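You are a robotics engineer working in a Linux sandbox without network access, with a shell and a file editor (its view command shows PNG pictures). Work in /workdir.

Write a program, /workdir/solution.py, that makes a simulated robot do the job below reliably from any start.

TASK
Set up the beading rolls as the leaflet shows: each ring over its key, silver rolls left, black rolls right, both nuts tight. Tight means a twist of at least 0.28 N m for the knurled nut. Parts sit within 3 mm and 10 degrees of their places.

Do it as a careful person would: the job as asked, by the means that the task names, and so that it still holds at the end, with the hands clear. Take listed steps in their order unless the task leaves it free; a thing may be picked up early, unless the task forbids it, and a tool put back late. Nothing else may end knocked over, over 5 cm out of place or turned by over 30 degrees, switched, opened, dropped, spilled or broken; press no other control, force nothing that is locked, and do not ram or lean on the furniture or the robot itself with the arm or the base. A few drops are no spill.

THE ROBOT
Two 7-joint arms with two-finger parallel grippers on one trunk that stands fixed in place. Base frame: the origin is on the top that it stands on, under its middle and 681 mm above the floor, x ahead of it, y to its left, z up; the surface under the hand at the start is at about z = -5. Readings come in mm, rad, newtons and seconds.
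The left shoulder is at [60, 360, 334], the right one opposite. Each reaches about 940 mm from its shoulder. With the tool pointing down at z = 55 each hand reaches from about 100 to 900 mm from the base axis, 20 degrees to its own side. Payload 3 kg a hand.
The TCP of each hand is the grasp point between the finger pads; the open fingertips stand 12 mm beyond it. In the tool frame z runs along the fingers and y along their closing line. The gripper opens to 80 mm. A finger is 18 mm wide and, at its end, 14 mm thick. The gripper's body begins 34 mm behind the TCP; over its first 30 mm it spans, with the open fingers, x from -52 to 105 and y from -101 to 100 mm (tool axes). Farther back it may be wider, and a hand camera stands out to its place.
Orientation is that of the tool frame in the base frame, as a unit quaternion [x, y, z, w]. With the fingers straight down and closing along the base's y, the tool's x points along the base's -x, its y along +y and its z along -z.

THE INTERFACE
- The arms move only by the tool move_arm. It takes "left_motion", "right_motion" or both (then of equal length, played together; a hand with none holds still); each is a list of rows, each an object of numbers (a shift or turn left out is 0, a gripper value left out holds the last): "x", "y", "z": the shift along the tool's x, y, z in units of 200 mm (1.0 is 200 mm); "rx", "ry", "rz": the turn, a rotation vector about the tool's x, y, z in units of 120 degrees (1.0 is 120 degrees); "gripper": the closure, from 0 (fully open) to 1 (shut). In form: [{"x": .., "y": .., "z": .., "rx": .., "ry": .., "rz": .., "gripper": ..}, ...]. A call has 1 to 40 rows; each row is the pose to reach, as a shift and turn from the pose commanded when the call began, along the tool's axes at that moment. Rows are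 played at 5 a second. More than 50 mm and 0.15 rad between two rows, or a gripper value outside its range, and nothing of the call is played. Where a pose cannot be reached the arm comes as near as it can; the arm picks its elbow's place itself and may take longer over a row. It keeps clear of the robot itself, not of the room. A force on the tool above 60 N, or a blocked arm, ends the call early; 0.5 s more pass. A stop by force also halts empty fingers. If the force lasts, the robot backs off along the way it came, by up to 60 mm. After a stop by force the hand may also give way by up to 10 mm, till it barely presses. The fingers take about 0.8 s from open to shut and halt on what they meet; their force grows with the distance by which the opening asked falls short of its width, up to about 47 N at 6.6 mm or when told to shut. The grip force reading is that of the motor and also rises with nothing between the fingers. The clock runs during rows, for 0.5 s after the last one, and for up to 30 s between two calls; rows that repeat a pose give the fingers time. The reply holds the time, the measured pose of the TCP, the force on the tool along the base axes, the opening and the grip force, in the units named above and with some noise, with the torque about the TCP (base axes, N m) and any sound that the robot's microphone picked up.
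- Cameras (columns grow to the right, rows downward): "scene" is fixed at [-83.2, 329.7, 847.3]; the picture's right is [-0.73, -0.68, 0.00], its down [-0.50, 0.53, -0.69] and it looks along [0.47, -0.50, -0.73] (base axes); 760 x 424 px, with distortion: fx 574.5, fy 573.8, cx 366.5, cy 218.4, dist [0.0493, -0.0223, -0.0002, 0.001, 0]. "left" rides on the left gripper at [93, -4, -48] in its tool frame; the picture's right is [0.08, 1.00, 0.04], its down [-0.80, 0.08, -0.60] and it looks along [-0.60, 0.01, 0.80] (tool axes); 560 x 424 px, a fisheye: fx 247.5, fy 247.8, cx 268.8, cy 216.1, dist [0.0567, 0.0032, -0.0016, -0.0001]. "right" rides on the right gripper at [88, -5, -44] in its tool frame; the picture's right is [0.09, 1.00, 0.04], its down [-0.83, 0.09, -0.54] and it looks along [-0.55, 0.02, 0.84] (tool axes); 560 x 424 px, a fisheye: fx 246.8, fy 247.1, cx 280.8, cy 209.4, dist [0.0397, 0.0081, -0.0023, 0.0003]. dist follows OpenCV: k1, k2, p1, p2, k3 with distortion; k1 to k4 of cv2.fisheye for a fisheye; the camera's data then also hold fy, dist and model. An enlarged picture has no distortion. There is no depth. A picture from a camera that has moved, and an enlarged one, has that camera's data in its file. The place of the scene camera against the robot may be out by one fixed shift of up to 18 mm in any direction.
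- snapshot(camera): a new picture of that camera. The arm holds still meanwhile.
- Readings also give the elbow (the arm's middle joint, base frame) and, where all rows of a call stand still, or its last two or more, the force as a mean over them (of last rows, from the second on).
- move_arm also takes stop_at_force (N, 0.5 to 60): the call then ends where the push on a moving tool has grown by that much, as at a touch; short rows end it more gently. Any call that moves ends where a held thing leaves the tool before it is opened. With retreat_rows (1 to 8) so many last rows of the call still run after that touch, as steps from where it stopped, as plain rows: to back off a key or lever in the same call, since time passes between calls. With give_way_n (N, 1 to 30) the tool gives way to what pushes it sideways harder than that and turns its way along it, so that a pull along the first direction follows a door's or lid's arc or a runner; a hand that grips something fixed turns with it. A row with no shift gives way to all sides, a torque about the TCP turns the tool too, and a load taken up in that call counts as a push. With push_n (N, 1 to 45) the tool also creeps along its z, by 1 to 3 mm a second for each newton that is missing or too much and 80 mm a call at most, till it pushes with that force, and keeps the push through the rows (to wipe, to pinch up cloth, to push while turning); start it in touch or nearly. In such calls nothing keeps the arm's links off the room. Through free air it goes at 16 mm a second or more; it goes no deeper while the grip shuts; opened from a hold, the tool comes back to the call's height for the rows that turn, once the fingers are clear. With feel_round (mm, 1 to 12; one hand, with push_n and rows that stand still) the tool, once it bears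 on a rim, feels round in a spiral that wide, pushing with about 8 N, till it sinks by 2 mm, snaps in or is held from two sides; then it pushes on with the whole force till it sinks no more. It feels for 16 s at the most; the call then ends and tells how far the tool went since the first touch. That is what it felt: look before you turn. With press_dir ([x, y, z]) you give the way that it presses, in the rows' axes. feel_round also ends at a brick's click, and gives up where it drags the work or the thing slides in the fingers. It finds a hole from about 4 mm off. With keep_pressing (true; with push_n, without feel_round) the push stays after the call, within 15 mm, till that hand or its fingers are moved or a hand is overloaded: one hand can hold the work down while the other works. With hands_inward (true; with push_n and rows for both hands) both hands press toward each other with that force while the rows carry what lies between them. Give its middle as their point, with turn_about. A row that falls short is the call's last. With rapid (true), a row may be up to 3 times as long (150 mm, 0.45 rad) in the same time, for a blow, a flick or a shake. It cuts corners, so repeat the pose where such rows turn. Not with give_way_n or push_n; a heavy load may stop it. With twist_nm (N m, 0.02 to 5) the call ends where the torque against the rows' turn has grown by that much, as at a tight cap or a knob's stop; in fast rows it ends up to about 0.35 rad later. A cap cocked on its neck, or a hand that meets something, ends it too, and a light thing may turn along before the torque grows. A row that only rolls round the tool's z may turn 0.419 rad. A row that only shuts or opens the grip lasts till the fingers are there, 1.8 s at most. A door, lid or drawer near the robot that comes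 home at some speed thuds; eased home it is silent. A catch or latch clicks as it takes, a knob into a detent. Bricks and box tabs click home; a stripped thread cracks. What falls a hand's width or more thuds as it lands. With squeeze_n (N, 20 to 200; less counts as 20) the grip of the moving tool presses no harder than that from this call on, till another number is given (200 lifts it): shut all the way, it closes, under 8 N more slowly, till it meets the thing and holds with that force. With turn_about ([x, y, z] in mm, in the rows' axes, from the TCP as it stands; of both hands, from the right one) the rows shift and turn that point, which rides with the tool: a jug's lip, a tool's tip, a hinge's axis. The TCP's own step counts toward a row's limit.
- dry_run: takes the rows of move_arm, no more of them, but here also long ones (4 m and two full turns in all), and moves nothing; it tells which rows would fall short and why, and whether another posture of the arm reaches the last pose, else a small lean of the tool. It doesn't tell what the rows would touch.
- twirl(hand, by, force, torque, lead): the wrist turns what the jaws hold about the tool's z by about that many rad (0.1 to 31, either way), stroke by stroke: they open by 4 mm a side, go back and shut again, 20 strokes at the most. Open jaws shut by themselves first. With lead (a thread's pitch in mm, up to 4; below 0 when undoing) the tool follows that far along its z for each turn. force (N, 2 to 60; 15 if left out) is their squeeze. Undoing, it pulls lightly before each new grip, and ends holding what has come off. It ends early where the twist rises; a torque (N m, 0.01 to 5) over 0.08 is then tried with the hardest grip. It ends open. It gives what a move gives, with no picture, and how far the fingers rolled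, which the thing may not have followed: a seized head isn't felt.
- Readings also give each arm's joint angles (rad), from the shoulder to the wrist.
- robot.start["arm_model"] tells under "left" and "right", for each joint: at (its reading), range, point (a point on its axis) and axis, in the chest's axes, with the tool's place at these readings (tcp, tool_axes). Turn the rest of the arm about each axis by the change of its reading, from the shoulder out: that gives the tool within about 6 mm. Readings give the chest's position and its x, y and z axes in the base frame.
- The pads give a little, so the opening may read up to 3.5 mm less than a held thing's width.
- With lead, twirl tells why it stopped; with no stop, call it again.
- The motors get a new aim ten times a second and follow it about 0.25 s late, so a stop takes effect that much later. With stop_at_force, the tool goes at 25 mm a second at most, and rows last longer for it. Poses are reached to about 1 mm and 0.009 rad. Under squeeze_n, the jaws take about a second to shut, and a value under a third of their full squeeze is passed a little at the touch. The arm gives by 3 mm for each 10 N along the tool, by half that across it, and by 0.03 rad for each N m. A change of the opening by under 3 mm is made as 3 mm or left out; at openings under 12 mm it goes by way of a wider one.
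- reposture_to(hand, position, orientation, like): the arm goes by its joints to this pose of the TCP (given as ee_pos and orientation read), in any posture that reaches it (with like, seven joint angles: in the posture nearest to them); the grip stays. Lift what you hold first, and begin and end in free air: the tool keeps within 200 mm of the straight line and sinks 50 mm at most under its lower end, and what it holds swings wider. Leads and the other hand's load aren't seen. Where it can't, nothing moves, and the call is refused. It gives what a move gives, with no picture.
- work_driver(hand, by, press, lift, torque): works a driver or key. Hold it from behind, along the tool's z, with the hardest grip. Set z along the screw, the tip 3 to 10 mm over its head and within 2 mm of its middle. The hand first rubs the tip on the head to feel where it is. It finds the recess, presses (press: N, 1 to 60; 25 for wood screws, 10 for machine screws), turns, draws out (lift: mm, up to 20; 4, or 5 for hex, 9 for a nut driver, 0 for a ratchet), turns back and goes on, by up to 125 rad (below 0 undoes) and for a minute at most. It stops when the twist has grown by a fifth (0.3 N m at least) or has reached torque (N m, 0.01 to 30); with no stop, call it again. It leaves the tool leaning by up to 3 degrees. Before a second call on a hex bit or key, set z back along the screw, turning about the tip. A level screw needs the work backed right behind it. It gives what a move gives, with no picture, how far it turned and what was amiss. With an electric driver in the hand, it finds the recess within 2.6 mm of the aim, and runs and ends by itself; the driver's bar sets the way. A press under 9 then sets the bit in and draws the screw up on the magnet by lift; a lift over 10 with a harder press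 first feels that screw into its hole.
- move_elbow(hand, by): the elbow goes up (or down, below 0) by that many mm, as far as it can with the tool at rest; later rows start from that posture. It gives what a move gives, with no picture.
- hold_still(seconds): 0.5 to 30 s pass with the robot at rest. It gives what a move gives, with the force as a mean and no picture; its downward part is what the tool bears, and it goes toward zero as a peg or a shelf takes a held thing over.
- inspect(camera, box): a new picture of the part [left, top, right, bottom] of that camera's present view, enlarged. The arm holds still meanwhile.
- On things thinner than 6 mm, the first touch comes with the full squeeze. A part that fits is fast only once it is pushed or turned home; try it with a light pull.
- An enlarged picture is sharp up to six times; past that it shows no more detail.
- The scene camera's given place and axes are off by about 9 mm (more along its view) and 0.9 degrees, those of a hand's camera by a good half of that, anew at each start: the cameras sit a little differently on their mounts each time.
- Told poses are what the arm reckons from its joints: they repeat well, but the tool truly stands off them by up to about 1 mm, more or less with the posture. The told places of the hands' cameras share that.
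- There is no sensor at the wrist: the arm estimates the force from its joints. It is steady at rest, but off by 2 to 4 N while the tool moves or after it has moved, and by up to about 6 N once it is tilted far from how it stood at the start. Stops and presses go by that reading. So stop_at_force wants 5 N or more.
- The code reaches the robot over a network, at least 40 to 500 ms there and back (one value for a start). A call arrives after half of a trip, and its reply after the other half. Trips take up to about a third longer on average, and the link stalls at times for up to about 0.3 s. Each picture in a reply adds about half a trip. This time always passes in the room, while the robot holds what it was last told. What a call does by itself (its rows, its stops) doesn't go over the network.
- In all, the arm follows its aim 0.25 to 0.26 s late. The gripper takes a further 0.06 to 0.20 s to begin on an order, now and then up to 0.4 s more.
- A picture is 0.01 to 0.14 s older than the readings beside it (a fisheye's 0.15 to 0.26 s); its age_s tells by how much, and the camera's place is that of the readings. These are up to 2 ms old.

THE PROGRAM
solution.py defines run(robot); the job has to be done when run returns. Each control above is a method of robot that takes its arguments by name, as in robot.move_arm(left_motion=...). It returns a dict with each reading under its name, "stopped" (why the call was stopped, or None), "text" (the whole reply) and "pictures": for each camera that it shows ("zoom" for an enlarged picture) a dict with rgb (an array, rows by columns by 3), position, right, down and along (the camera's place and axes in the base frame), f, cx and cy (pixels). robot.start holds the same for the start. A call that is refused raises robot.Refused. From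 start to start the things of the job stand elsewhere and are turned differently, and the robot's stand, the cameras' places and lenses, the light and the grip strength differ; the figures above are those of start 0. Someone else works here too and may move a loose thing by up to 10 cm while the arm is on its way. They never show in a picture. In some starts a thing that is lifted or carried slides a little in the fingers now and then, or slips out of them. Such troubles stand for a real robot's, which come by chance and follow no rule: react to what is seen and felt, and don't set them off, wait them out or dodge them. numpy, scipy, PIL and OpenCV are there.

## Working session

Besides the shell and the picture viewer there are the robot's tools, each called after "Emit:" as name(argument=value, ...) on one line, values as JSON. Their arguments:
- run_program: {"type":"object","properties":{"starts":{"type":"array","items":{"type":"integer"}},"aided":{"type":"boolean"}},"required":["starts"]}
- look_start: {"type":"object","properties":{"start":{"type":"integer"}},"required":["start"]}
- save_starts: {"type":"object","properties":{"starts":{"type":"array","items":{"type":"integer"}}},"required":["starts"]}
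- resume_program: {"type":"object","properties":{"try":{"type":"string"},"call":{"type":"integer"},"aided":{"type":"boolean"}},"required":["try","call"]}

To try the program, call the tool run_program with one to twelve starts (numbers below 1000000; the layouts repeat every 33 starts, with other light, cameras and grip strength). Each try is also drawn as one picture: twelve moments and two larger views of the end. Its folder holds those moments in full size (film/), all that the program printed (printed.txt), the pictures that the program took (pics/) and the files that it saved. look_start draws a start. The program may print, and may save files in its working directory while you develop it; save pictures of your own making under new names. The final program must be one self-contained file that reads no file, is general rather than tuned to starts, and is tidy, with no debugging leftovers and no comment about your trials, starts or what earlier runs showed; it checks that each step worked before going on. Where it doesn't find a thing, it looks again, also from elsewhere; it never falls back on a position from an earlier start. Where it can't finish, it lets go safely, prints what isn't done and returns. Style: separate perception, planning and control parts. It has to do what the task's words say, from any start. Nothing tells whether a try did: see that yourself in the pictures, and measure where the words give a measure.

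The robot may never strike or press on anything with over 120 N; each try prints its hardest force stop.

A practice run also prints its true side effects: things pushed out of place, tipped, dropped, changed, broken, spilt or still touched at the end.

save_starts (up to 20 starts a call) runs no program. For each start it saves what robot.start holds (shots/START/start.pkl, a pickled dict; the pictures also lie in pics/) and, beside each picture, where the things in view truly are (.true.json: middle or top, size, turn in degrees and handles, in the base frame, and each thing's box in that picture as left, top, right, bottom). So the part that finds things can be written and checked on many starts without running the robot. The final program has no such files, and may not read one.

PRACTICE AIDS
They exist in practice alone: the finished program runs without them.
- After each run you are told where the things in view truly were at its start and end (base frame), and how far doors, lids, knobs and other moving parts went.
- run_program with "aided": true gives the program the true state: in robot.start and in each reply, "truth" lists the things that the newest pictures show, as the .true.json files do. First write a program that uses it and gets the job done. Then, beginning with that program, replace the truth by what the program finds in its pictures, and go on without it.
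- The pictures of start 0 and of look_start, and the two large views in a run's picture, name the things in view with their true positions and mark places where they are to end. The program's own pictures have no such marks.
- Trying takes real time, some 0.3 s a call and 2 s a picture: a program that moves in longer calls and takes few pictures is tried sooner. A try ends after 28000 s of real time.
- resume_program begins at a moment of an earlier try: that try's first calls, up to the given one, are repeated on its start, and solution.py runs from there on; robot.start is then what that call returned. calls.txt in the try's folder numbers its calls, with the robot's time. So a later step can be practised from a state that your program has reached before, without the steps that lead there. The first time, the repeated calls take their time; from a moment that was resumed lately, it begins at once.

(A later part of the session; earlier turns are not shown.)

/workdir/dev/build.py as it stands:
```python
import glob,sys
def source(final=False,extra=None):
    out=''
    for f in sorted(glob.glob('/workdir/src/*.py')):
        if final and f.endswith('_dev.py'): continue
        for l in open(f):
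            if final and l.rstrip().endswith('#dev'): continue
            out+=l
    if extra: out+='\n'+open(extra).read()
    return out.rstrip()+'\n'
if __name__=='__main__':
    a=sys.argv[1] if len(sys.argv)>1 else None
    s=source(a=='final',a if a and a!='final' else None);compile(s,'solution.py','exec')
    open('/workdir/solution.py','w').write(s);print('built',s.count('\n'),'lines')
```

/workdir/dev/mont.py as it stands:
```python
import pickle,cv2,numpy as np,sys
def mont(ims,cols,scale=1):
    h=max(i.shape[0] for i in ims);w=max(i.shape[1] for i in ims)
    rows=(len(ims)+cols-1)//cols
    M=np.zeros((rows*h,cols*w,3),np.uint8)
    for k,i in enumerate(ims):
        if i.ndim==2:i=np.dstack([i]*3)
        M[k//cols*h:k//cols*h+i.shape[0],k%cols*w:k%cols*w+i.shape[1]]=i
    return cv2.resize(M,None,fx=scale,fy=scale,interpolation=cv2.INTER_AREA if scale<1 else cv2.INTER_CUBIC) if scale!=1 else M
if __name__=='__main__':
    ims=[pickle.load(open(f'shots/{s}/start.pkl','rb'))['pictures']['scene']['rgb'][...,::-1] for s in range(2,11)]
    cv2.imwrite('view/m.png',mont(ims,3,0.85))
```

```bash
cd /workdir; cat src/50_control.py src/54_mover.py src/56_nuts.py src/60_scout.py; cat dev/vv.py; ls runs/041_start105/pics | sed -n 1,200p | tr '\n' ' '
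```

```text
# ======================================================================================
# Control
# ======================================================================================

class Rig:
    """The robot's controls in terms of poses in the base frame."""

    FULL_OPENING = 80.0
    MOST_KNOCKS = 4

    def __init__(self, robot):
        self.robot = robot
        self.readings = dict(robot.start)
        self.arms = {h: Arm(robot.start["arm_model"][h], robot.start["chest position"]) for h in HANDS}
        self.cameras = {h: HandCamera(robot.start["pictures"][h], self.pose(h)) for h in HANDS}
        self.aim = {h: self.pose(h) for h in HANDS}
        self.last_opening = {h: self.opening(h) for h in HANDS}
        self.at_rest = True
        self.knocks = 0

    def pose(self, hand):
        axes = Rotation.from_quat(self.readings[hand + "_orientation"]).as_matrix()
        return Pose(self.readings[hand + "_ee_pos"], axes)

    def joints(self, hand):
        return np.array(self.readings[hand + "_joint angles"], float)

    def opening(self, hand):
        return float(self.readings[hand + "_gripper_width"])

    def force(self, hand):
        return np.array(self.readings[hand + "_ft_force"], float)

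    def torque(self, hand):
        return np.array(self.readings[hand + "_wrist_torque"], float)

    def call(self, control, **arguments):
        try:
            reply = getattr(self.robot, control)(**arguments)
        except self.robot.Refused as refusal:
            raise Blocked(f"the robot refused a move ({refusal})") from refusal
        self.readings.update(reply)
        self.at_rest = control == "hold_still"
        if "passed its limit" in (reply["stopped"] or ""):
            self.knocks += 1
            if self.knocks > self.MOST_KNOCKS:
                raise Hopeless("the arm keeps running into something")
        return reply

    def rows(self, hand, poses, step, turn):
        """Rows, as shifts and turns, that lead straight from pose to pose, at most `step` mm and `turn` rad each."""
        rows, last = [], self.aim[hand]
        for pose in poses:
            distance, angle = last.gap(pose)
            count = int(max(distance / step, angle / turn) - 1e-6) + 1
            for k in range(1, count + 1):
                change = self.aim[hand].inverse() @ last.toward(pose, k / count)
                rows.append(np.r_[change.p, to_rotvec(change.R)])
            last = pose
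        return np.array(rows)

    @staticmethod
    def motion(hand, rows):
        values = (rows / np.repeat([200, 120 * DEG], 3)).tolist()
        return {hand + "_motion": [dict(zip(("x", "y", "z", "rx", "ry", "rz"), row)) for row in values]}

    def move(self, hand, *poses, step=25.0, turn=0.12, **options):
        """Moves the tool straight through the poses; tells why it stopped early, or None."""
        rows = self.rows(hand, poses, step, turn)
        while len(rows) > 40:
            step, turn = step * 1.1, turn * 1.1
            rows = self.rows(hand, poses, step, turn)
        reply = self.call("move_arm", **self.motion(hand, rows), **options)
        self.note_aim(hand, poses[-1], reply["stopped"], 10.0 if options else 1.3)
        self.check_hold(hand, reply)
        return reply["stopped"]

    def note_aim(self, hand, meant, stopped, within):
        """Keeps track of the pose that the robot holds as commanded, from which the next rows count."""
        measured = self.pose(hand)
        strayed = stopped or meant.gap(measured)[0] > within
        self.aim[hand] = measured if strayed else meant.toward(measured, 0.3 * (within < 2))

    def feel_round(self, hand):
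        """Presses lightly downward and circles till what the hand holds sinks over the rim that it bears on."""
        down = (-UP @ self.aim[hand].R).tolist()
        reply = self.call("move_arm", **{hand + "_motion": [{"z": 0.0}] * 3}, push_n=8, feel_round=3, press_dir=down)
        self.aim[hand] = self.pose(hand)
        self.check_hold(hand, reply)

    def reaches(self, hand, poses):
        """Whether the robot itself finds that it can move the tool through these poses."""
        rows = self.rows(hand, poses[::-1][::len(poses) // 40 + 1][::-1], np.inf, np.inf)
        for before, turn in zip(rows[:, 3:], rows[1:, 3:]):
            turn[:] = min(turn, turn - 2 * np.pi * unit(turn), key=lambda same: np.linalg.norm(same - before))
        return "fall short" not in self.robot.dry_run(**self.motion(hand, rows))["text"]

    def is_at(self, hand, pose, within=8.0):
        distance, angle = self.pose(hand).gap(pose)
        return distance < within and angle < 0.04

    def hop(self, hand, q):
        """Goes to a posture with the joints moving evenly; tells whether the tool got there."""
        pose = self.arms[hand].pose(q)
        try:
            reply = self.call("reposture_to", hand=hand, position=pose.p.tolist(),
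                              orientation=Rotation.from_matrix(pose.R).as_quat().tolist(), like=q.tolist())
        except Blocked:
            return False
        arrived = not reply["stopped"] and self.is_at(hand, pose)
        self.aim[hand] = self.pose(hand)
        self.check_hold(hand, reply)
        return arrived

    def check_hold(self, hand, reply):
        """Fingers that lose their part go on shutting, maybe on a shaft, so they are opened again at once."""
        if "left the tool" in (reply["stopped"] or ""):
            self.set_opening(hand, self.last_opening[hand] + 7)
            raise Slipped("the part slipped out of the fingers")

    def set_opening(self, hand, opening):
        closure = float(np.clip(1 - opening / self.FULL_OPENING, 0, 1))
        self.call("move_arm", **{hand + "_motion": [{"gripper": closure}] * 2})
        self.last_opening[hand] = self.opening(hand)
        return self.opening(hand)

    def rest(self, seconds=0.5):
        self.call("hold_still", seconds=seconds)

    def look(self, hand, point, radius):
        """An enlarged picture of what lies within `radius` of a point."""
        if not self.at_rest:
            self.rest()
        camera = self.cameras[hand]
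        seen = (self.pose(hand) @ camera.mount).local(point)
        half = np.clip(camera.lens.focal[0] * np.arctan(radius / np.linalg.norm(seen)), 30, 165)
        middle = np.clip(camera.lens.pixels(seen), half, camera.lens.size - half)
        box = np.r_[middle - half, middle + half].round().astype(int).tolist()
        return View(self.robot.inspect(camera=hand, box=box)["pictures"]["zoom"], camera, self.opening(hand))



class Mover:
    """Takes the arms through the room, one at a time, while the other waits high up."""

    def __init__(self, rig, planner):
        self.rig = rig
        self.planner = planner
        self.router = Router(planner)
        self.loads = {hand: np.zeros((0, 4)) for hand in HANDS}

    def balls(self, hand):
        return np.concatenate([HAND_BALLS, finger_balls(self.rig.opening(hand)), self.loads[hand]])

    def follow(self, hand, way):
        """Moves along a way, more slowly with a load; tells whether the tool got to its end."""
        step = 25.0 if len(self.loads[hand]) else 35.0
        poses = way.poses(step)
        for first in range(0, len(poses), 36):
            piece = poses[first:first + 36]
            stopped = self.rig.move(hand, *piece, step=49, turn=0.149)
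            if stopped or not self.rig.is_at(hand, piece[-1]):
                log('WAY FAILED', hand, stopped, self.rig.pose(hand).gap(piece[-1])) #dev
                return False
        log('way', hand, len(poses), way.corners[:, :3].round().astype(int).tolist(), 'off', np.abs(self.rig.joints(hand) - way.posture).max(), self.rig.joints(hand)) #dev
        return True

    def follow_any(self, hand, ways, then=()):
        """Moves along the first of the ways that the robot finds within its reach, as well as the poses `then`."""
        way = next((way for way in ways if way and self.rig.reaches(hand, way.poses(35) + list(then))), None)
        return way is not None and self.follow(hand, way)

    def rise(self, hand):
        rig, router, balls = self.rig, self.router, self.balls(hand)
        for _ in range(8):
            if rig.pose(hand).p[2] > ALOFT:
                return
            if not self.follow_any(hand, router.ways_up(hand, rig.joints(hand), rig.aim[hand], balls)):
                log('NOTE step clear') #dev
                rig.move(hand, router.step_clear(hand, rig.joints(hand), rig.aim[hand], balls), stop_at_force=12)
        if rig.pose(hand).p[2] < ALOFT:
            raise Blocked(f"the {hand} arm found no way up")

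    def change_posture(self, hand, goal):
        """Goes by the joints to a posture aloft."""
        self.rise(hand)
        for attempt in range(4):
            route = self.router.route_aloft(hand, self.rig.joints(hand), goal, self.balls(hand), attempt > 1)
            if route and all(self.rig.hop(hand, q) for q in route) and np.abs(self.rig.joints(hand) - goal).max() < 0.25:
                log('hop', hand, len(route), np.abs(self.rig.joints(hand) - goal).max(), goal) #dev
                return
        raise Blocked(f"the {hand} arm cannot change its posture")

    def park(self, hand):
        if np.abs(self.rig.joints(hand) - PARKED).max() > 0.25:
            self.change_posture(hand, PARKED)
        self.planner.note_resting(hand)

    def travel(self, hand, posture, then=()):
        """Takes the tool to where it is in a posture, in that or another one from which the moves `then` can follow."""
        rig, router, balls = self.rig, self.router, self.balls(hand)
        self.park(other_hand(hand))
        goal = rig.arms[hand].pose(posture)
        if goal.p[2] > ALOFT:
            return self.change_posture(hand, posture)
        planned = self.planner.posture_cost(hand, posture[None], [(pose.p, pose.R) for pose in then])[0]
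        limit = planned + (5.0 if len(self.loads[hand]) else 1.0)
        if self.follow_any(hand, router.ways_to(hand, rig.joints(hand), rig.aim[hand], goal, balls, then, limit), then):
            return None
        for back in itertools.islice(router.ways_up(hand, posture, goal, balls), 2):
            self.change_posture(hand, back.posture)
            down = router.best_way(hand, rig.joints(hand), back.corners[None, ::-1], balls, then, gap=6)
            others = router.ways_to(hand, rig.joints(hand), rig.aim[hand], goal, balls, then)
            if self.follow_any(hand, itertools.chain([down], others), then):
                return None
        if self.follow_any(hand, router.ways_to(hand, rig.joints(hand), rig.aim[hand], goal, balls, then), then):
            return None
        raise Blocked(f"the {hand} arm found no way")

    def approach(self, plans):
        """Goes to the start of the first of these approaches that an arm can get to, and returns it."""
        for plan in plans:
            hover = self.rig.arms[plan.hand].pose(plan.posture)
            try:
                log('approach', plan.hand, plan.tool.p, 'cost', plan.cost, plan.posture) #dev
                self.travel(plan.hand, plan.posture, [hover.toward(plan.tool, 0.5), plan.tool, plan.tool.shifted(plan.pull)])
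                return plan
            except Blocked:
                log('BLOCKED', _tb.format_exc().splitlines()[-1]) #dev
                self.planner.barred[plan.hand].append(plan.posture)
        raise Blocked("no arm gets there")

    def look_from(self, eyes, target, radius, hands=HANDS, yaws=None):
        """A view of what lies round a target from one of these places; None if no arm gets there."""
        options = [(cost, hand, q) for hand in hands for cost, q in self.planner.look_postures(
            hand, self.rig.cameras[hand].mount, np.array(eyes, float), target, self.balls(hand), yaws)[:2]]
        for _, hand, q in sorted(options, key=lambda option: option[0]):
            try:
                self.travel(hand, q)
                return self.rig.look(hand, target, radius)
            except Blocked:
                continue
        return None



class NutDriver:
    """Turns a nut that a hand holds on its thread: by rolling the wrist, or by swinging a leaning hand round it."""

    TIGHT, FIRM = 0.36, 0.6  # N m

    def __init__(self, rig, planner, hold, seat, pitch):
        self.rig, self.planner, self.pitch = rig, planner, pitch
        self.hand, self.grip, self.kind = hold.hand, hold.grip, hold.kind
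        top = (rig.pose(self.hand) @ self.grip.inverse()).p
        self.centre = np.r_[top[:2], seat.pose.p[2]]
        self.level = top[2] - seat.pose.p[2]
        self.turn_left = 2 * np.pi * (self.level / pitch + 3)
        self.leans = np.pi - hold.grip.tilt > 3 * DEG

    def tighten(self):
        """Runs the nut down and then turns it as firmly as the pads allow; tells whether it got tight."""
        tight = False
        if not self.leans:
            tight = "torque asked" in self.twirl(1, self.TIGHT)
            self.level = 0.0
        tight = tight or self.swing_down()
        return self.stroke(0.7, self.FIRM, 0.02) or tight

    def undo(self):
        """Ends with the nut off its thread and in the fingers."""
        if not self.leans:
            self.twirl(-1, 2 * self.FIRM)
        if self.leans or self.rig.opening(self.hand) > 2 * self.kind.radius + 2:
            self.rig.set_opening(self.hand, release_opening(self.kind))
            raise Hopeless("the nut neither goes home nor comes off")

    def twirl(self, sense, torque):
        """Twirls till the robot stops or the pads creep off the nut, and tells why the robot stopped."""
        rig, hand = self.rig, self.hand
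        for _ in range(6):
            before = rig.pose(hand).p[2]
            reply = rig.call("twirl", hand=hand, by=31 * sense, lead=self.pitch * sense, torque=torque)
            rig.aim[hand] = rig.pose(hand)
            log('twirl', rig.pose(hand).p - self.centre - self.grip.p[2] * UP, rig.force(hand), rig.opening(hand)) #dev
            if reply["stopped"] or sense * (rig.pose(hand).p[2] - before) > 1.5:
                return reply["stopped"] or ""
        return ""

    def swing(self, by, level, **options):
        """Swings the hand round the shaft to where it holds a nut at this level; tells why it stopped, or None."""
        nut = self.rig.aim[self.hand] @ self.grip.inverse()
        heights = np.linspace(nut.p[2], self.centre[2] + level, 5)
        arc = [Pose((*self.centre[:2], heights[k]), rot_z(nut.yaw + by * k / 4)) @ self.grip for k in range(1, 5)]
        return self.rig.move(self.hand, *arc, **options)

    def stroke(self, reach, twist, pace):
        """Grips the nut anew and turns it, pressing lightly; tells whether the twist soon rose by that much."""
        rig, hand = self.rig, self.hand
        rig.set_opening(hand, release_opening(self.kind) + 3)
        ahead, back = self.planner.swivel_range(hand, self.centre)
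        self.swing(np.clip(reach + ahead, 0, back), self.level, turn=0.14)
        if rig.set_opening(hand, 0) < 2 * self.kind.radius - 6:
            rig.set_opening(hand, release_opening(self.kind))
            raise Slipped("the nut has left its thread")
        before, ahead = rig.pose(hand), max(self.planner.swivel_range(hand, self.centre)[0], -reach)
        stopped = self.swing(ahead, self.level + ahead * self.pitch / (2 * np.pi) - 1, turn=pace, twist_nm=twist)
        turned = before.gap(rig.pose(hand))[1]
        self.level = max(self.level + rig.pose(hand).p[2] - before.p[2], 0)
        self.turn_left -= max(turned, 0.4)
        log('stroke', ahead, twist, bool(stopped), turned, self.level, rig.force(hand), rig.torque(hand)) #dev
        return bool(stopped) and turned < 0.7

    def swing_down(self):
        """Turns the nut stroke by stroke; tells whether it came to resist a quick stroke and then a slow one."""
        while self.turn_left > 0:
            if self.stroke(2.4, self.TIGHT, 0.1) and self.stroke(0.7, self.TIGHT, 0.02):
                return True
        return False

# ======================================================================================
# The job: looking round
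# ======================================================================================

def eyes_on(target, bearing, lean):
    """Places for a camera, the best first, at about this bearing from a target and this lean, in degrees."""
    return [target + distance * rot_z((bearing + off) * DEG) @ rot_y(share * lean * DEG) @ UP
            for distance in (270, 330, 400) for share in (1, 0.6) for off in (0, -25, 25)]


class Scout:
    """Takes the pictures from which the base, the parts and the room are known."""

    EYE_HEIGHT = 550.0
    ROW_STEP = 240.0

    def __init__(self, mover, room):
        self.mover, self.rig, self.room = mover, mover.rig, room
        self.palette = self.fixture = None
        self.examined = []

    def look_down(self, x, y, hands=HANDS, height=EYE_HEIGHT):
        """A wide view of the bench from over a place, or from as near to it as the walls allow."""
        eye = np.array([x, y, height])
        for normal, offset in self.room.walls:
            eye -= normal * max(eye @ normal + 70 - offset, 0)
        inward = unit(np.array([350, 0, height]) - eye + 1e-3)
        return self.mover.look_from([eye + step * inward for step in (0, 35, 70, 120)], eye * [1, 1, 0], 0.7 * height, hands)

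    def look_over(self, stations, hands):
        return list(filter(None, (self.look_down(x, y, hands) for x, y in stations)))

    def look_at_base(self, plate, hand, swing):
        """Views of the base from all round, with the hand turned many ways."""
        target, views = plate.pose.p + 55 * UP, []
        behind = 140 if hand == "right" else -140
        for bearing, lean, yaw in ((180, 32, 0), (110, 25, -70), (250, 25, 70), (0, 18, behind), (180, 8, 0)):
            eyes = eyes_on(target, bearing + swing, lean)
            views.append(self.mover.look_from(eyes, target, 125, [hand], (yaw + about(30, 15)) * DEG))
        return list(filter(None, views))

    def map_room(self, views):
        for view in views:
            self.room.carve(view, self.palette)
        self.room.find_walls()
        self.room.update()
        return views

    def sweep(self):
        """Views of the whole bench. They go from near to far, so that the walls are known before a hand is near them."""
        views = self.look_over([(230, 400), (190, 130)], ["left"]) + self.look_over([(230, -400), (190, -130)], ["right"])
        self.palette = Palette(views)
        self.map_room(views)
        views += self.map_room(self.look_over([(440, -120), (440, -370)], ["right"]))
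        end = -370.0
        while self.room.distance_to_walls(np.array([300, end, 0])) > 220 and end > -800:
            end -= self.ROW_STEP
            views += self.map_room(self.look_over([(190, end), (440, end)], ["right"]))
        views += self.map_room(self.look_over([(760, y) for y in np.arange(end, 0, self.ROW_STEP)], ["right"]))
        views += self.map_room(self.look_over([(440, 120), (440, 370)], ["left"]))
        return views + self.map_room(self.look_over([(760, 350), (760, 110)], ["left"]))

    def survey(self):
        """Finds and measures the base, calibrates the cameras on it and maps the room. Returns the views."""
        for hand, side in zip(HANDS, (LEFT, RIGHT)):
            high = self.rig.pose(hand).raised(max(ALOFT + 30 - self.rig.pose(hand).p[2], 30))
            self.rig.move(hand, high.shifted([-20, 0, 0]), Pose((420, side * 330, high.p[2]), high.R), step=40)
            self.mover.planner.note_resting(hand)
        views = self.sweep()
        plate = find_plate(views, self.palette)
        if plate is None:
            views += self.map_room(self.look_over([(320, y) for y in (-480, -240, 0, 240)], HANDS))
            plate = find_plate(views, self.palette)
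        if plate is None:
            raise Hopeless("the base is not to be seen on the bench")
        for swing in (0, 20, -20):
            views += self.look_at_base(plate, "left", swing) + self.look_at_base(plate, "right", swing)
            self.fixture = calibrate(plate, [view for view in views if seen_in(view, plate.pose.p)], self.palette)
            if self.fixture:
                break
        else:
            raise Hopeless("the base cannot be measured")
        self.room.add_fixture(self.fixture)
        self.room.forget_views()
        return views

    def take_stock(self, views, wanted, x_range=(-60, 820), y_range=(-1050, 640), least=0.0):
        """Adds to the room's loose parts what the views show, with at `least` this quality, of those that are missing."""
        room, families = self.room, {kind.family for kind in wanted if self.misses(kind, wanted)}
        kinds = [kind.sized(self.fixture) for kind in KINDS if kind.family in families]
        for part in PartFinder(views, self.palette, self.fixture).find(kinds, x_range, y_range):
            known = (any(other.solid.distance_in_plan(part.pose.p) < 4 for other in room.loose)
                     or any(np.hypot(*(other.pose.p - part.pose.p)[:2]) < 7 for other in room.mistaken))
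            log('stock', part.kind.name, part.pose.p, part.pose.yaw / DEG, part.quality, part.info, self.misses(part.kind, wanted) and not known and part.quality > least) #dev
            if self.misses(part.kind, wanted) and not known and part.quality > least:
                room.add(part)
        self.map_room(views)

    def misses(self, kind, wanted):
        """Whether too few parts of a kind's family are known, or all of them are for certain of another kind."""
        family = [part for part in self.room.loose if part.kind.family == kind.family]
        return (len(family) < sum(k.family == kind.family for k in wanted)
                or kind in wanted and all(part.measured and part.kind != kind for part in family))

    def likeliest(self, wanted):
        """The loose parts that seem to be of the first wanted kind; else one of its family that may have been mistaken."""
        kind = wanted[0]
        if all(part.kind != kind for part in self.room.loose) and not self.misses(kind, wanted):
            part = next(p for p in self.room.loose[::-1] if p.kind.family == kind.family and not p.measured)
            part.kind, part.pose = kind, part.pose.raised(0 if part.fallen else kind.height - part.kind.height)
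        return [part for part in self.room.loose if part.kind == kind]

    def new_things(self, view, kind):
        """The places where a view shows a patch of about a part's colour and size, and nothing was known to be."""
        x, y, _ = view.pose.p
        grid = bench_grid((x - 330, x + 330), (y - 330, y + 330), self.room.bench_z + kind.height / 2, 3)
        new = self.palette.mean_share([view], kind.colour, grid) > 0.5
        new[new] = self.room.in_plain_sight(view.pose.p, grid[new])
        labels, count = ndimage.label(ndimage.binary_opening(ndimage.binary_fill_holes(new), np.ones((3, 3))))
        patches = [grid[labels == label] for label in range(1, count + 1)]
        least = 2 * max(kind.radius, kind.half_length) * min(kind.height, 2 * kind.radius) / 3 ** 2
        return [patch.mean(0) for patch in sorted(patches, key=len, reverse=True) if 0.4 < len(patch) / least < 4]

    def examine(self, spot, wanted):
        """Looks at a thing from several sides, and notes it if it is a missing part, however it lies."""
        self.examined.append(spot)
        kinds = [kind for kind in dict.fromkeys(wanted) if kind.family == wanted[0].family]
        radius = max(kinds[0].radius, kinds[0].half_length) + 50
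        views = [self.mover.look_from(eyes_on(spot, bearing, 42), spot, radius) for bearing in (180, 270, 0, 90)]
        views = list(filter(None, views))
        if len(views) < 2:
            return
        shapes = Silhouettes(views, self.palette, kinds[0].colour, spot, self.room)
        part = max(map(shapes.fit, kinds), key=lambda fit: fit.quality)
        log('NOTE examined', part.kind.name, spot, len(views), part.fallen, part.quality) #dev
        if part.quality > 0.8 * CLEAR_FIT:
            if not part.fallen and part.kind.keyway:
                part.pose, _ = turn_to_keyway(part.kind, part.pose, [Edges(view) for view in views])
            self.room.add(part)

    def look_for(self, wanted, stations, least=0.6):
        """Looks from one station after the other till no part of the first wanted kind is missing."""
        for x, y, height in stations:
            view = self.misses(wanted[0], wanted) and self.look_down(x, y, height=height)
            if not view:
                continue
            self.take_stock([view], wanted, (x - 330, x + 330), (y - 330, y + 330), least)
            for spot in self.new_things(view, wanted[0]):
                if self.misses(wanted[0], wanted) and all(np.linalg.norm(spot - other) > 30 for other in self.examined):
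                    self.examine(spot, wanted)

    def map_round(self, point):
        """Maps the room round a place better, by views from all sides."""
        self.map_room(self.look_over((point + circle(200, 0, full_turn(6)))[:, :2], HANDS))

    def search_round(self, wanted, near):
        self.examined = []
        places = near + circle(150, 0, full_turn(4) + 0.8)
        self.look_for(wanted, [(near[0], near[1], 400)] + [(x, y, 450) for x, y, _ in places])

    def search_bench(self, wanted, near):
        """Looks all over the bench; then again from lower down, giving what was ruled out a second chance."""
        for height, spacing, least in ((self.EYE_HEIGHT, 220, 0.55), (420, 170, 0.0)):
            stations = bench_grid((130, 700), (-900, 560), height, spacing).reshape(-1, 3)
            stations = stations[self.room.distance_to_walls(stations) > -60]
            self.look_for(wanted, sorted(stations, key=lambda station: np.linalg.norm(station - near)), least)
            if self.likeliest(wanted):
                return
            self.room.mistaken, self.examined = [], []
        raise Hopeless("it is not to be seen on the bench")
exec(open('/workdir/dev/lib.py').read())
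# vv.py cols scale run:calls run:calls ...
ims=[]
for a in sys.argv[3:]:
    run,sel=a.split(':');ns=[n for p in sel.split(',') for n in (range(int(p.split('-')[0]),int(p.split('-')[1])+1) if '-' in p else [int(p)])]
    run=run.replace('s','_start');rig,V=load(rundir(run),ns);ims+=[tag(v.rgb,run.split('start')[1]+':'+str(n)) for n,v in V.items()]
save(ims,int(sys.argv[1]),float(sys.argv[2]))
000_left.json 000_left.png 000_right.json 000_right.png 000_scene.json 000_scene.png 007_zoom.json 007_zoom.png 011_zoom.json 011_zoom.png 016_zoom.json 016_zoom.png 019_zoom.json 019_zoom.png 023_zoom.json 023_zoom.png 026_zoom.json 026_zoom.png 030_zoom.json 030_zoom.png 034_zoom.json 034_zoom.png 038_zoom.json 038_zoom.png 041_zoom.json 041_zoom.png 045_zoom.json 045_zoom.png 050_zoom.json 050_zoom.png 054_zoom.json 054_zoom.png 058_zoom.json 058_zoom.png 061_zoom.json 061_zoom.png 066_zoom.json 066_zoom.png 070_zoom.json 070_zoom.png 075_zoom.json 075_zoom.png 081_zoom.json 081_zoom.png 085_zoom.json 085_zoom.png 095_zoom.json 095_zoom.png 099_zoom.json 099_zoom.png 104_zoom.json 104_zoom.png 109_zoom.json 109_zoom.png 113_zoom.json 113_zoom.png 119_zoom.json 119_zoom.png 128_zoom.json 128_zoom.png 136_zoom.json 136_zoom.png 142_zoom.json 142_zoom.png 147_zoom.json 147_zoom.png 155_zoom.json 155_zoom.png 163_zoom.json 163_zoom.png 172_zoom.json 172_zoom.png 180_zoom.json 180_zoom.png 188_zoom.json 188_zoom.png 194_zoom.json 194_zoom.png 201_zoom.json 201_zoom.png 206_zoom.json 206_zoom.png 213_zoom.json 213_zoom.png 218_zoom.json 218_zoom.png 225_zoom.json 225_zoom.png 232_zoom.json 232_zoom.png 237_zoom.json 237_zoom.png 248_zoom.json 248_zoom.png 252_zoom.json 252_zoom.png 257_zoom.json 257_zoom.png 264_zoom.json 264_zoom.png 269_zoom.json 269_zoom.png 276_zoom.json 276_zoom.png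 281_zoom.json 281_zoom.png 288_zoom.json 288_zoom.png 293_zoom.json 293_zoom.png 299_zoom.json 299_zoom.png 305_zoom.json 305_zoom.png 311_zoom.json 311_zoom.png 316_zoom.json 316_zoom.png 323_zoom.json 323_zoom.png 328_zoom.json 328_zoom.png 335_zoom.json 335_zoom.png 340_zoom.json 340_zoom.png 346_zoom.json 346_zoom.png 352_zoom.json 352_zoom.png 358_zoom.json 358_zoom.png 363_zoom.json 363_zoom.png 370_zoom.json 370_zoom.png 375_zoom.json 375_zoom.png 381_zoom.json 381_zoom.png 386_zoom.json 386_zoom.png 393_zoom.json 393_zoom.png 398_zoom.json 398_zoom.png 404_zoom.json 404_zoom.png 410_zoom.json 410_zoom.png 416_zoom.json 416_zoom.png 421_zoom.json 421_zoom.png 427_zoom.json 427_zoom.png 433_zoom.json 433_zoom.png 439_zoom.json 439_zoom.png 444_zoom.json 444_zoom.png 451_zoom.json 451_zoom.png 
```

```bash
cd /workdir; cat dev/lib.py; grep -E "move_arm|grasp|approach" runs/041_start105/log.txt | awk '{n=substr($1,2)+0} n>=158' | sed -E 's/ +/ /g' | cut -c1-150 | head -44
```

```text
import sys,glob,pickle,json,os
sys.path.insert(0,'/workdir/dev')
from build import source
from mont import mont
open('/tmp/sol_src.py','w').write(source())
exec(compile(source(),'/tmp/sol_src.py','exec'))
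def records(run,pics=True):
    if not os.path.isdir(str(run)): run=sorted(glob.glob(f'/workdir/runs/{run}*'))[-1]
    f=open(run+'/rec.pkl','rb')
    while True:
        try: n,name,kw,r=pickle.load(f)
        except Exception: return
        if pics is True or n==0 or (pics and n in pics):
            for p in r.get('pictures',{}).values(): p['rgb']=cv2.imdecode(p['rgb'],1)
        yield n,name,kw,r
class _R: pass
def load(run,pics=True):
    """rig and views {call number: View}"""
    views={}
    for n,name,kw,r in records(run,pics):
        if name=='start': R=_R();R.start=r;rig=Rig(R)
        elif name=='inspect' and 'refused' not in r and kw['camera']!='scene' and (pics is True or n in pics):
            v=View(r['pictures']['zoom'],rig.cameras[kw['camera']],rig.opening(kw['camera']));v.hand=kw['camera'];v.n=n;v.truth=r.get('truth');v.q={h:rig.joints(h) for h in HANDS};views[n]=v
        else: rig.readings.update(r)
    return rig,views
def truth(s):
    T={}
    for ss in (s%33,s%33+33):
      for f in glob.glob(f'/workdir/shots/{ss}/pics/000_*.true.json'):
        for t in json.load(open(f))['things']: T[(t['name'],tuple(t['centre']))]=t
    return list(T.values())
def save(ims,cols=3,scale=1,name='m'):
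    cv2.imwrite(f'/workdir/view/{name}.png',mont([np.ascontiguousarray(i[...,::-1]) if i.ndim==3 else i for i in ims],cols,scale))
def tag(im,t):
    im=im.copy();cv2.putText(im,str(t),(3,18),0,.7,(255,255,0),2);return im
def dots(im,px,c=(255,0,0),r=1):
    for u in np.reshape(px,(-1,2)):
        if np.abs(u).max()<3000: cv2.circle(im,(int(round(u[0]*16)),int(round(u[1]*16))),int(r*16),c,-1,cv2.LINE_AA,4)
    return im
def calibrated(run):
    rig,V=load(run);V=list(V.values());pal=Palette(V[:9])
    if not os.path.exists(run+'/cal.pkl'):
        F=find_plate(V[:9],pal);F=calibrate(F,[v for v in V[:-2] if seen_in(v,F.pose.p)],pal)
        pickle.dump((F.pose.p,F.pose.R,F.scale,F.stretch,{h:(c.correction.p,c.correction.R) for h,c in rig.cameras.items()}),open(run+'/cal.pkl','wb'))
    p,R,s,k,C=pickle.load(open(run+'/cal.pkl','rb'))
    for h in C: rig.cameras[h].correction=Pose(*C[h]);rig.cameras[h].doubt=1.5
    for v in V: v.open=None
    return rig,V,pal,Fixture(Pose(p,R),s,k)
def roommap(room,T=(),z=3):
    H=room.heights[::-1,::-1];im=cv2.applyColorMap(np.clip(H*255/320,0,255).astype(np.uint8),cv2.COLORMAP_TURBO)[...,::-1].copy();im[H<0]=235
    im=cv2.resize(im,None,fx=z,fy=z,interpolation=0)
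    px=lambda P:((np.array(H.shape)-.5-(np.array(P)[...,:2]-room.LOW[:2])/room.CELL)*z)[...,::-1]
    for t in T:
        c=np.array([(1,1),(1,-1),(-1,-1),(-1,1)])*np.array(t['size'][:2])/2@rot_z(t['yaw']*DEG)[:2,:2].T+t['centre'][:2]
        cv2.polylines(im,[px(c).round().astype(np.int32)],True,(0,0,0),1)
    for n,o in room.walls: d=np.cross(n,UP);cv2.line(im,*[tuple(px(n*o+k*d).astype(int).tolist()) for k in(-1500,1500)],(255,0,255),1)
    return im
def rundir(run): return run if os.path.isdir(str(run)) else sorted(glob.glob(f'/workdir/runs/{run}'+('' if 'start' in run else '*')))[-1]
def world(run):
    """rig, views, scout, grip planner as they were after the survey (parts from the log)"""
    import re
    run=rundir(run);rig,V=load(run);L=open(run+'/log.txt').read();n=int(re.search(r'\[(\d+) t\d+\] survey done',L)[1]);S=[v for k,v in V.items() if k<=n];pal=Palette(S[:8])
    p,R,s,k,C=pickle.load(open(run+'/cal.pkl','rb'))
    for h in C: rig.cameras[h].correction=Pose(*C[h]);rig.cameras[h].doubt=1.5
    F=Fixture(Pose(p,R),s,k);room=Room([a.shoulder for a in rig.arms.values()]);pl=Planner(rig.arms,room,rig.joints);sc=Scout(Mover(rig,pl),room);sc.fixture=F;sc.palette=pal;room.add_fixture(F)
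    K={k.name:k.sized(F) for k in KINDS};sc.K=K;sc.S=S
    for m in re.finditer(r'\[%d t\d+\] stock ([a-z ]+) \[(.*?)\] (\S+) .*True'%n,L): room.loose.append(Part(K[m[1]],Pose([float(x) for x in m[2].split()],rot_z(float(m[3])*DEG))))
    sc.map_room(S)
    return rig,V,sc,GripPlanner(pl)
def calls(run,a,b):
    for n,name,kw,r in records(rundir(run),False):
        if a<=n<=b:
            h=kw.get('hand') or kw.get('camera') or ('left' if 'left_motion' in kw else 'right')
            print(n,name[:7],h,np.array(kw['like']) if 'like' in kw else '',np.round(kw['position']) if 'like' in kw else '','->',np.array(r.get(h+'_joint angles',[])),np.round(r.get(h+'_ee_pos',[])),r.get('refused') or (r.get('stopped') or '')[:90])
def job_at(run,n=None):
    """a Job restored from the last checkpoint at or before call n, with the readings of call n"""
    import gzip,re
    run=rundir(run);N=sorted(int(re.search(r'state(\d+)',f)[1]) for f in glob.glob(run+'/state*.gz'));n=n or N[-1]
    for k,name,kw,r in records(run,False):
        if k==0: R=_R();R.start=r;job=Job(R)
        elif k<=n and name not in('inspect','dry_run'): job.rig.readings.update(r)
    restore(job,pickle.load(gzip.open(run+f'/state{max(x for x in N if x<=n)}.gz')))
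    for h in HANDS: job.rig.aim[h]=job.rig.pose(h);job.mover.planner.resting[h]=job.mover.planner.body_balls(h,PARKED)
    return job
def resumed_views(run,base,ns):
    """job (from the base run's last checkpoint) and views of a resumed or whole run"""
    import re
    job=job_at(base,min(int(re.search(r'state(\d+)',f)[1]) for f in glob.glob(rundir(base)+'/state*.gz')));rig=job.rig;V={}
    for n,name,kw,r in records(rundir(run),ns):
        if name=='inspect':
            if n in ns: V[n]=v=View(r['pictures']['zoom'],rig.cameras[kw['camera']],rig.opening(kw['camera']));v.truth=r.get('truth')
        elif name!='dry_run': rig.readings.update({k:v for k,v in r.items() if k!='pictures'})
    return job,V
[158 t262] approach left [561.04 145.95 18.69] cost 2.02 [ 0.35 0.4 0.05 2.24 -0.04 0.5 -1.21]
[164 t274] move_arm {'stopped': 'stopped in row 14 (left hand): the force on the tool changed by as much as was asked'}
[169 t282] approach left [561.92 147. 18.69] cost 1.94 [ 0.33 0.4 0.07 2.24 -0.06 0.5 -1.21]
[175 t293] move_arm {'stopped': 'stopped in row 9 (left hand): the force on the tool changed by as much as was asked'}
[180 t299] approach left [561.95 146.93 18.69] cost 2.07 [ 0.34 0.4 0.05 2.24 -0.04 0.5 -1.06]
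[186 t310] move_arm {'stopped': 'stopped in row 11 (left hand): the force on the tool changed by as much as was asked'}
[216 t358] approach left [560.18 144.97 18.69] cost 1.83 [ 0.34 0.4 0.06 2.24 -0.05 0.5 -1.13]
[222 t373] move_arm {'stopped': 'stopped in row 10 (left hand): the force on the tool changed by as much as was asked'}
[227 t380] approach left [561.27 146.01 18.69] cost 1.88 [ 0.34 0.4 0.06 2.24 -0.05 0.5 -1.11]
[233 t392] move_arm {'stopped': 'stopped in row 10 (left hand): the force on the tool changed by as much as was asked'}
[238 t398] approach left [561.05 146.14 18.69] cost 1.9 [ 0.34 0.4 0.06 2.24 -0.05 0.5 -1.11]
[244 t409] move_arm {'stopped': 'stopped in row 10 (left hand): the force on the tool changed by as much as was asked'}
[249 t415] approach left [561.12 146.28 18.69] cost 1.99 [ 0.35 0.4 0.05 2.24 -0.04 0.5 -1.08]
[255 t426] move_arm {'stopped': 'stopped in row 10 (left hand): the force on the tool changed by as much as was asked'}
[260 t432] approach left [561.18 146.28 18.69] cost 1.98 [ 0.34 0.4 0.06 2.24 -0.05 0.5 -1.08]
[266 t444] move_arm {'stopped': 'stopped in row 9 (left hand): the force on the tool changed by as much as was asked'}
[271 t450] approach left [561.51 146.39 18.69] cost 1.9 [ 0.33 0.4 0.07 2.24 -0.06 0.5 -1.11]
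[277 t461] move_arm {'stopped': 'stopped in row 10 (left hand): the force on the tool changed by as much as was asked'}
[282 t469] approach left [561.23 146.37 18.69] cost 1.95 [ 0.33 0.4 0.07 2.24 -0.06 0.5 -1.08]
[288 t480] move_arm {'stopped': 'stopped in row 9 (left hand): the force on the tool changed by as much as was asked'}
[293 t486] approach left [561.46 146.17 18.69] cost 2.03 [ 0.33 0.4 0.07 2.24 -0.05 0.5 -1.21]
[299 t498] move_arm {'stopped': 'stopped in row 13 (left hand): the force on the tool changed by as much as was asked'}
[304 t504] approach left [561.2 146.4 18.69] cost 2.02 [ 0.34 0.4 0.06 2.24 -0.05 0.5 -1.06]
[310 t515] move_arm {'stopped': 'stopped in row 10 (left hand): the force on the tool changed by as much as was asked'}
[315 t522] approach left [561.47 146.11 18.69] cost 1.86 [ 0.34 0.4 0.06 2.24 -0.05 0.5 -1.13]
[321 t534] move_arm {'stopped': 'stopped in row 9 (left hand): the force on the tool changed by as much as was asked'}
[326 t541] approach left [561.38 146.46 18.69] cost 1.73 [ 0.33 0.4 0.07 2.24 -0.06 0.5 -1.16]
[332 t552] move_arm {'stopped': 'stopped in row 10 (left hand): the force on the tool changed by as much as was asked'}
[337 t559] approach left [562.13 146.23 18.69] cost 1.94 [ 0.33 0.41 0.06 2.23 -0.05 0.5 -1.11]
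[343 t571] move_arm {'stopped': 'stopped in row 10 (left hand): the force on the tool changed by as much as was asked'}
[348 t578] approach left [562.11 146.35 18.69] cost 1.86 [ 0.35 0.41 0.05 2.23 -0.04 0.5 -1.14]
[354 t589] move_arm {'stopped': 'stopped in row 11 (left hand): the force on the tool changed by as much as was asked'}
[359 t595] approach left [561.98 146.41 18.69] cost 1.74 [ 0.35 0.4 0.05 2.23 -0.04 0.5 -1.18]
[365 t607] move_arm {'stopped': 'stopped in row 10 (left hand): the force on the tool changed by as much as was asked'}
[370 t615] approach left [562.08 146.3 18.69] cost 1.87 [ 0.33 0.41 0.07 2.23 -0.06 0.5 -1.13]
[376 t626] move_arm {'stopped': 'stopped in row 9 (left hand): the force on the tool changed by as much as was asked'}
[381 t633] approach left [562.01 146.55 18.69] cost 1.8 [ 0.35 0.4 0.05 2.23 -0.04 0.5 -1.16]
[387 t645] move_arm {'stopped': 'stopped in row 11 (left hand): the force on the tool changed by as much as was asked'}
[392 t652] approach left [561.9 146.89 18.69] cost 1.91 [ 0.33 0.4 0.07 2.24 -0.06 0.5 -1.1 ]
[398 t663] move_arm {'stopped': 'stopped in row 10 (left hand): the force on the tool changed by as much as was asked'}
```

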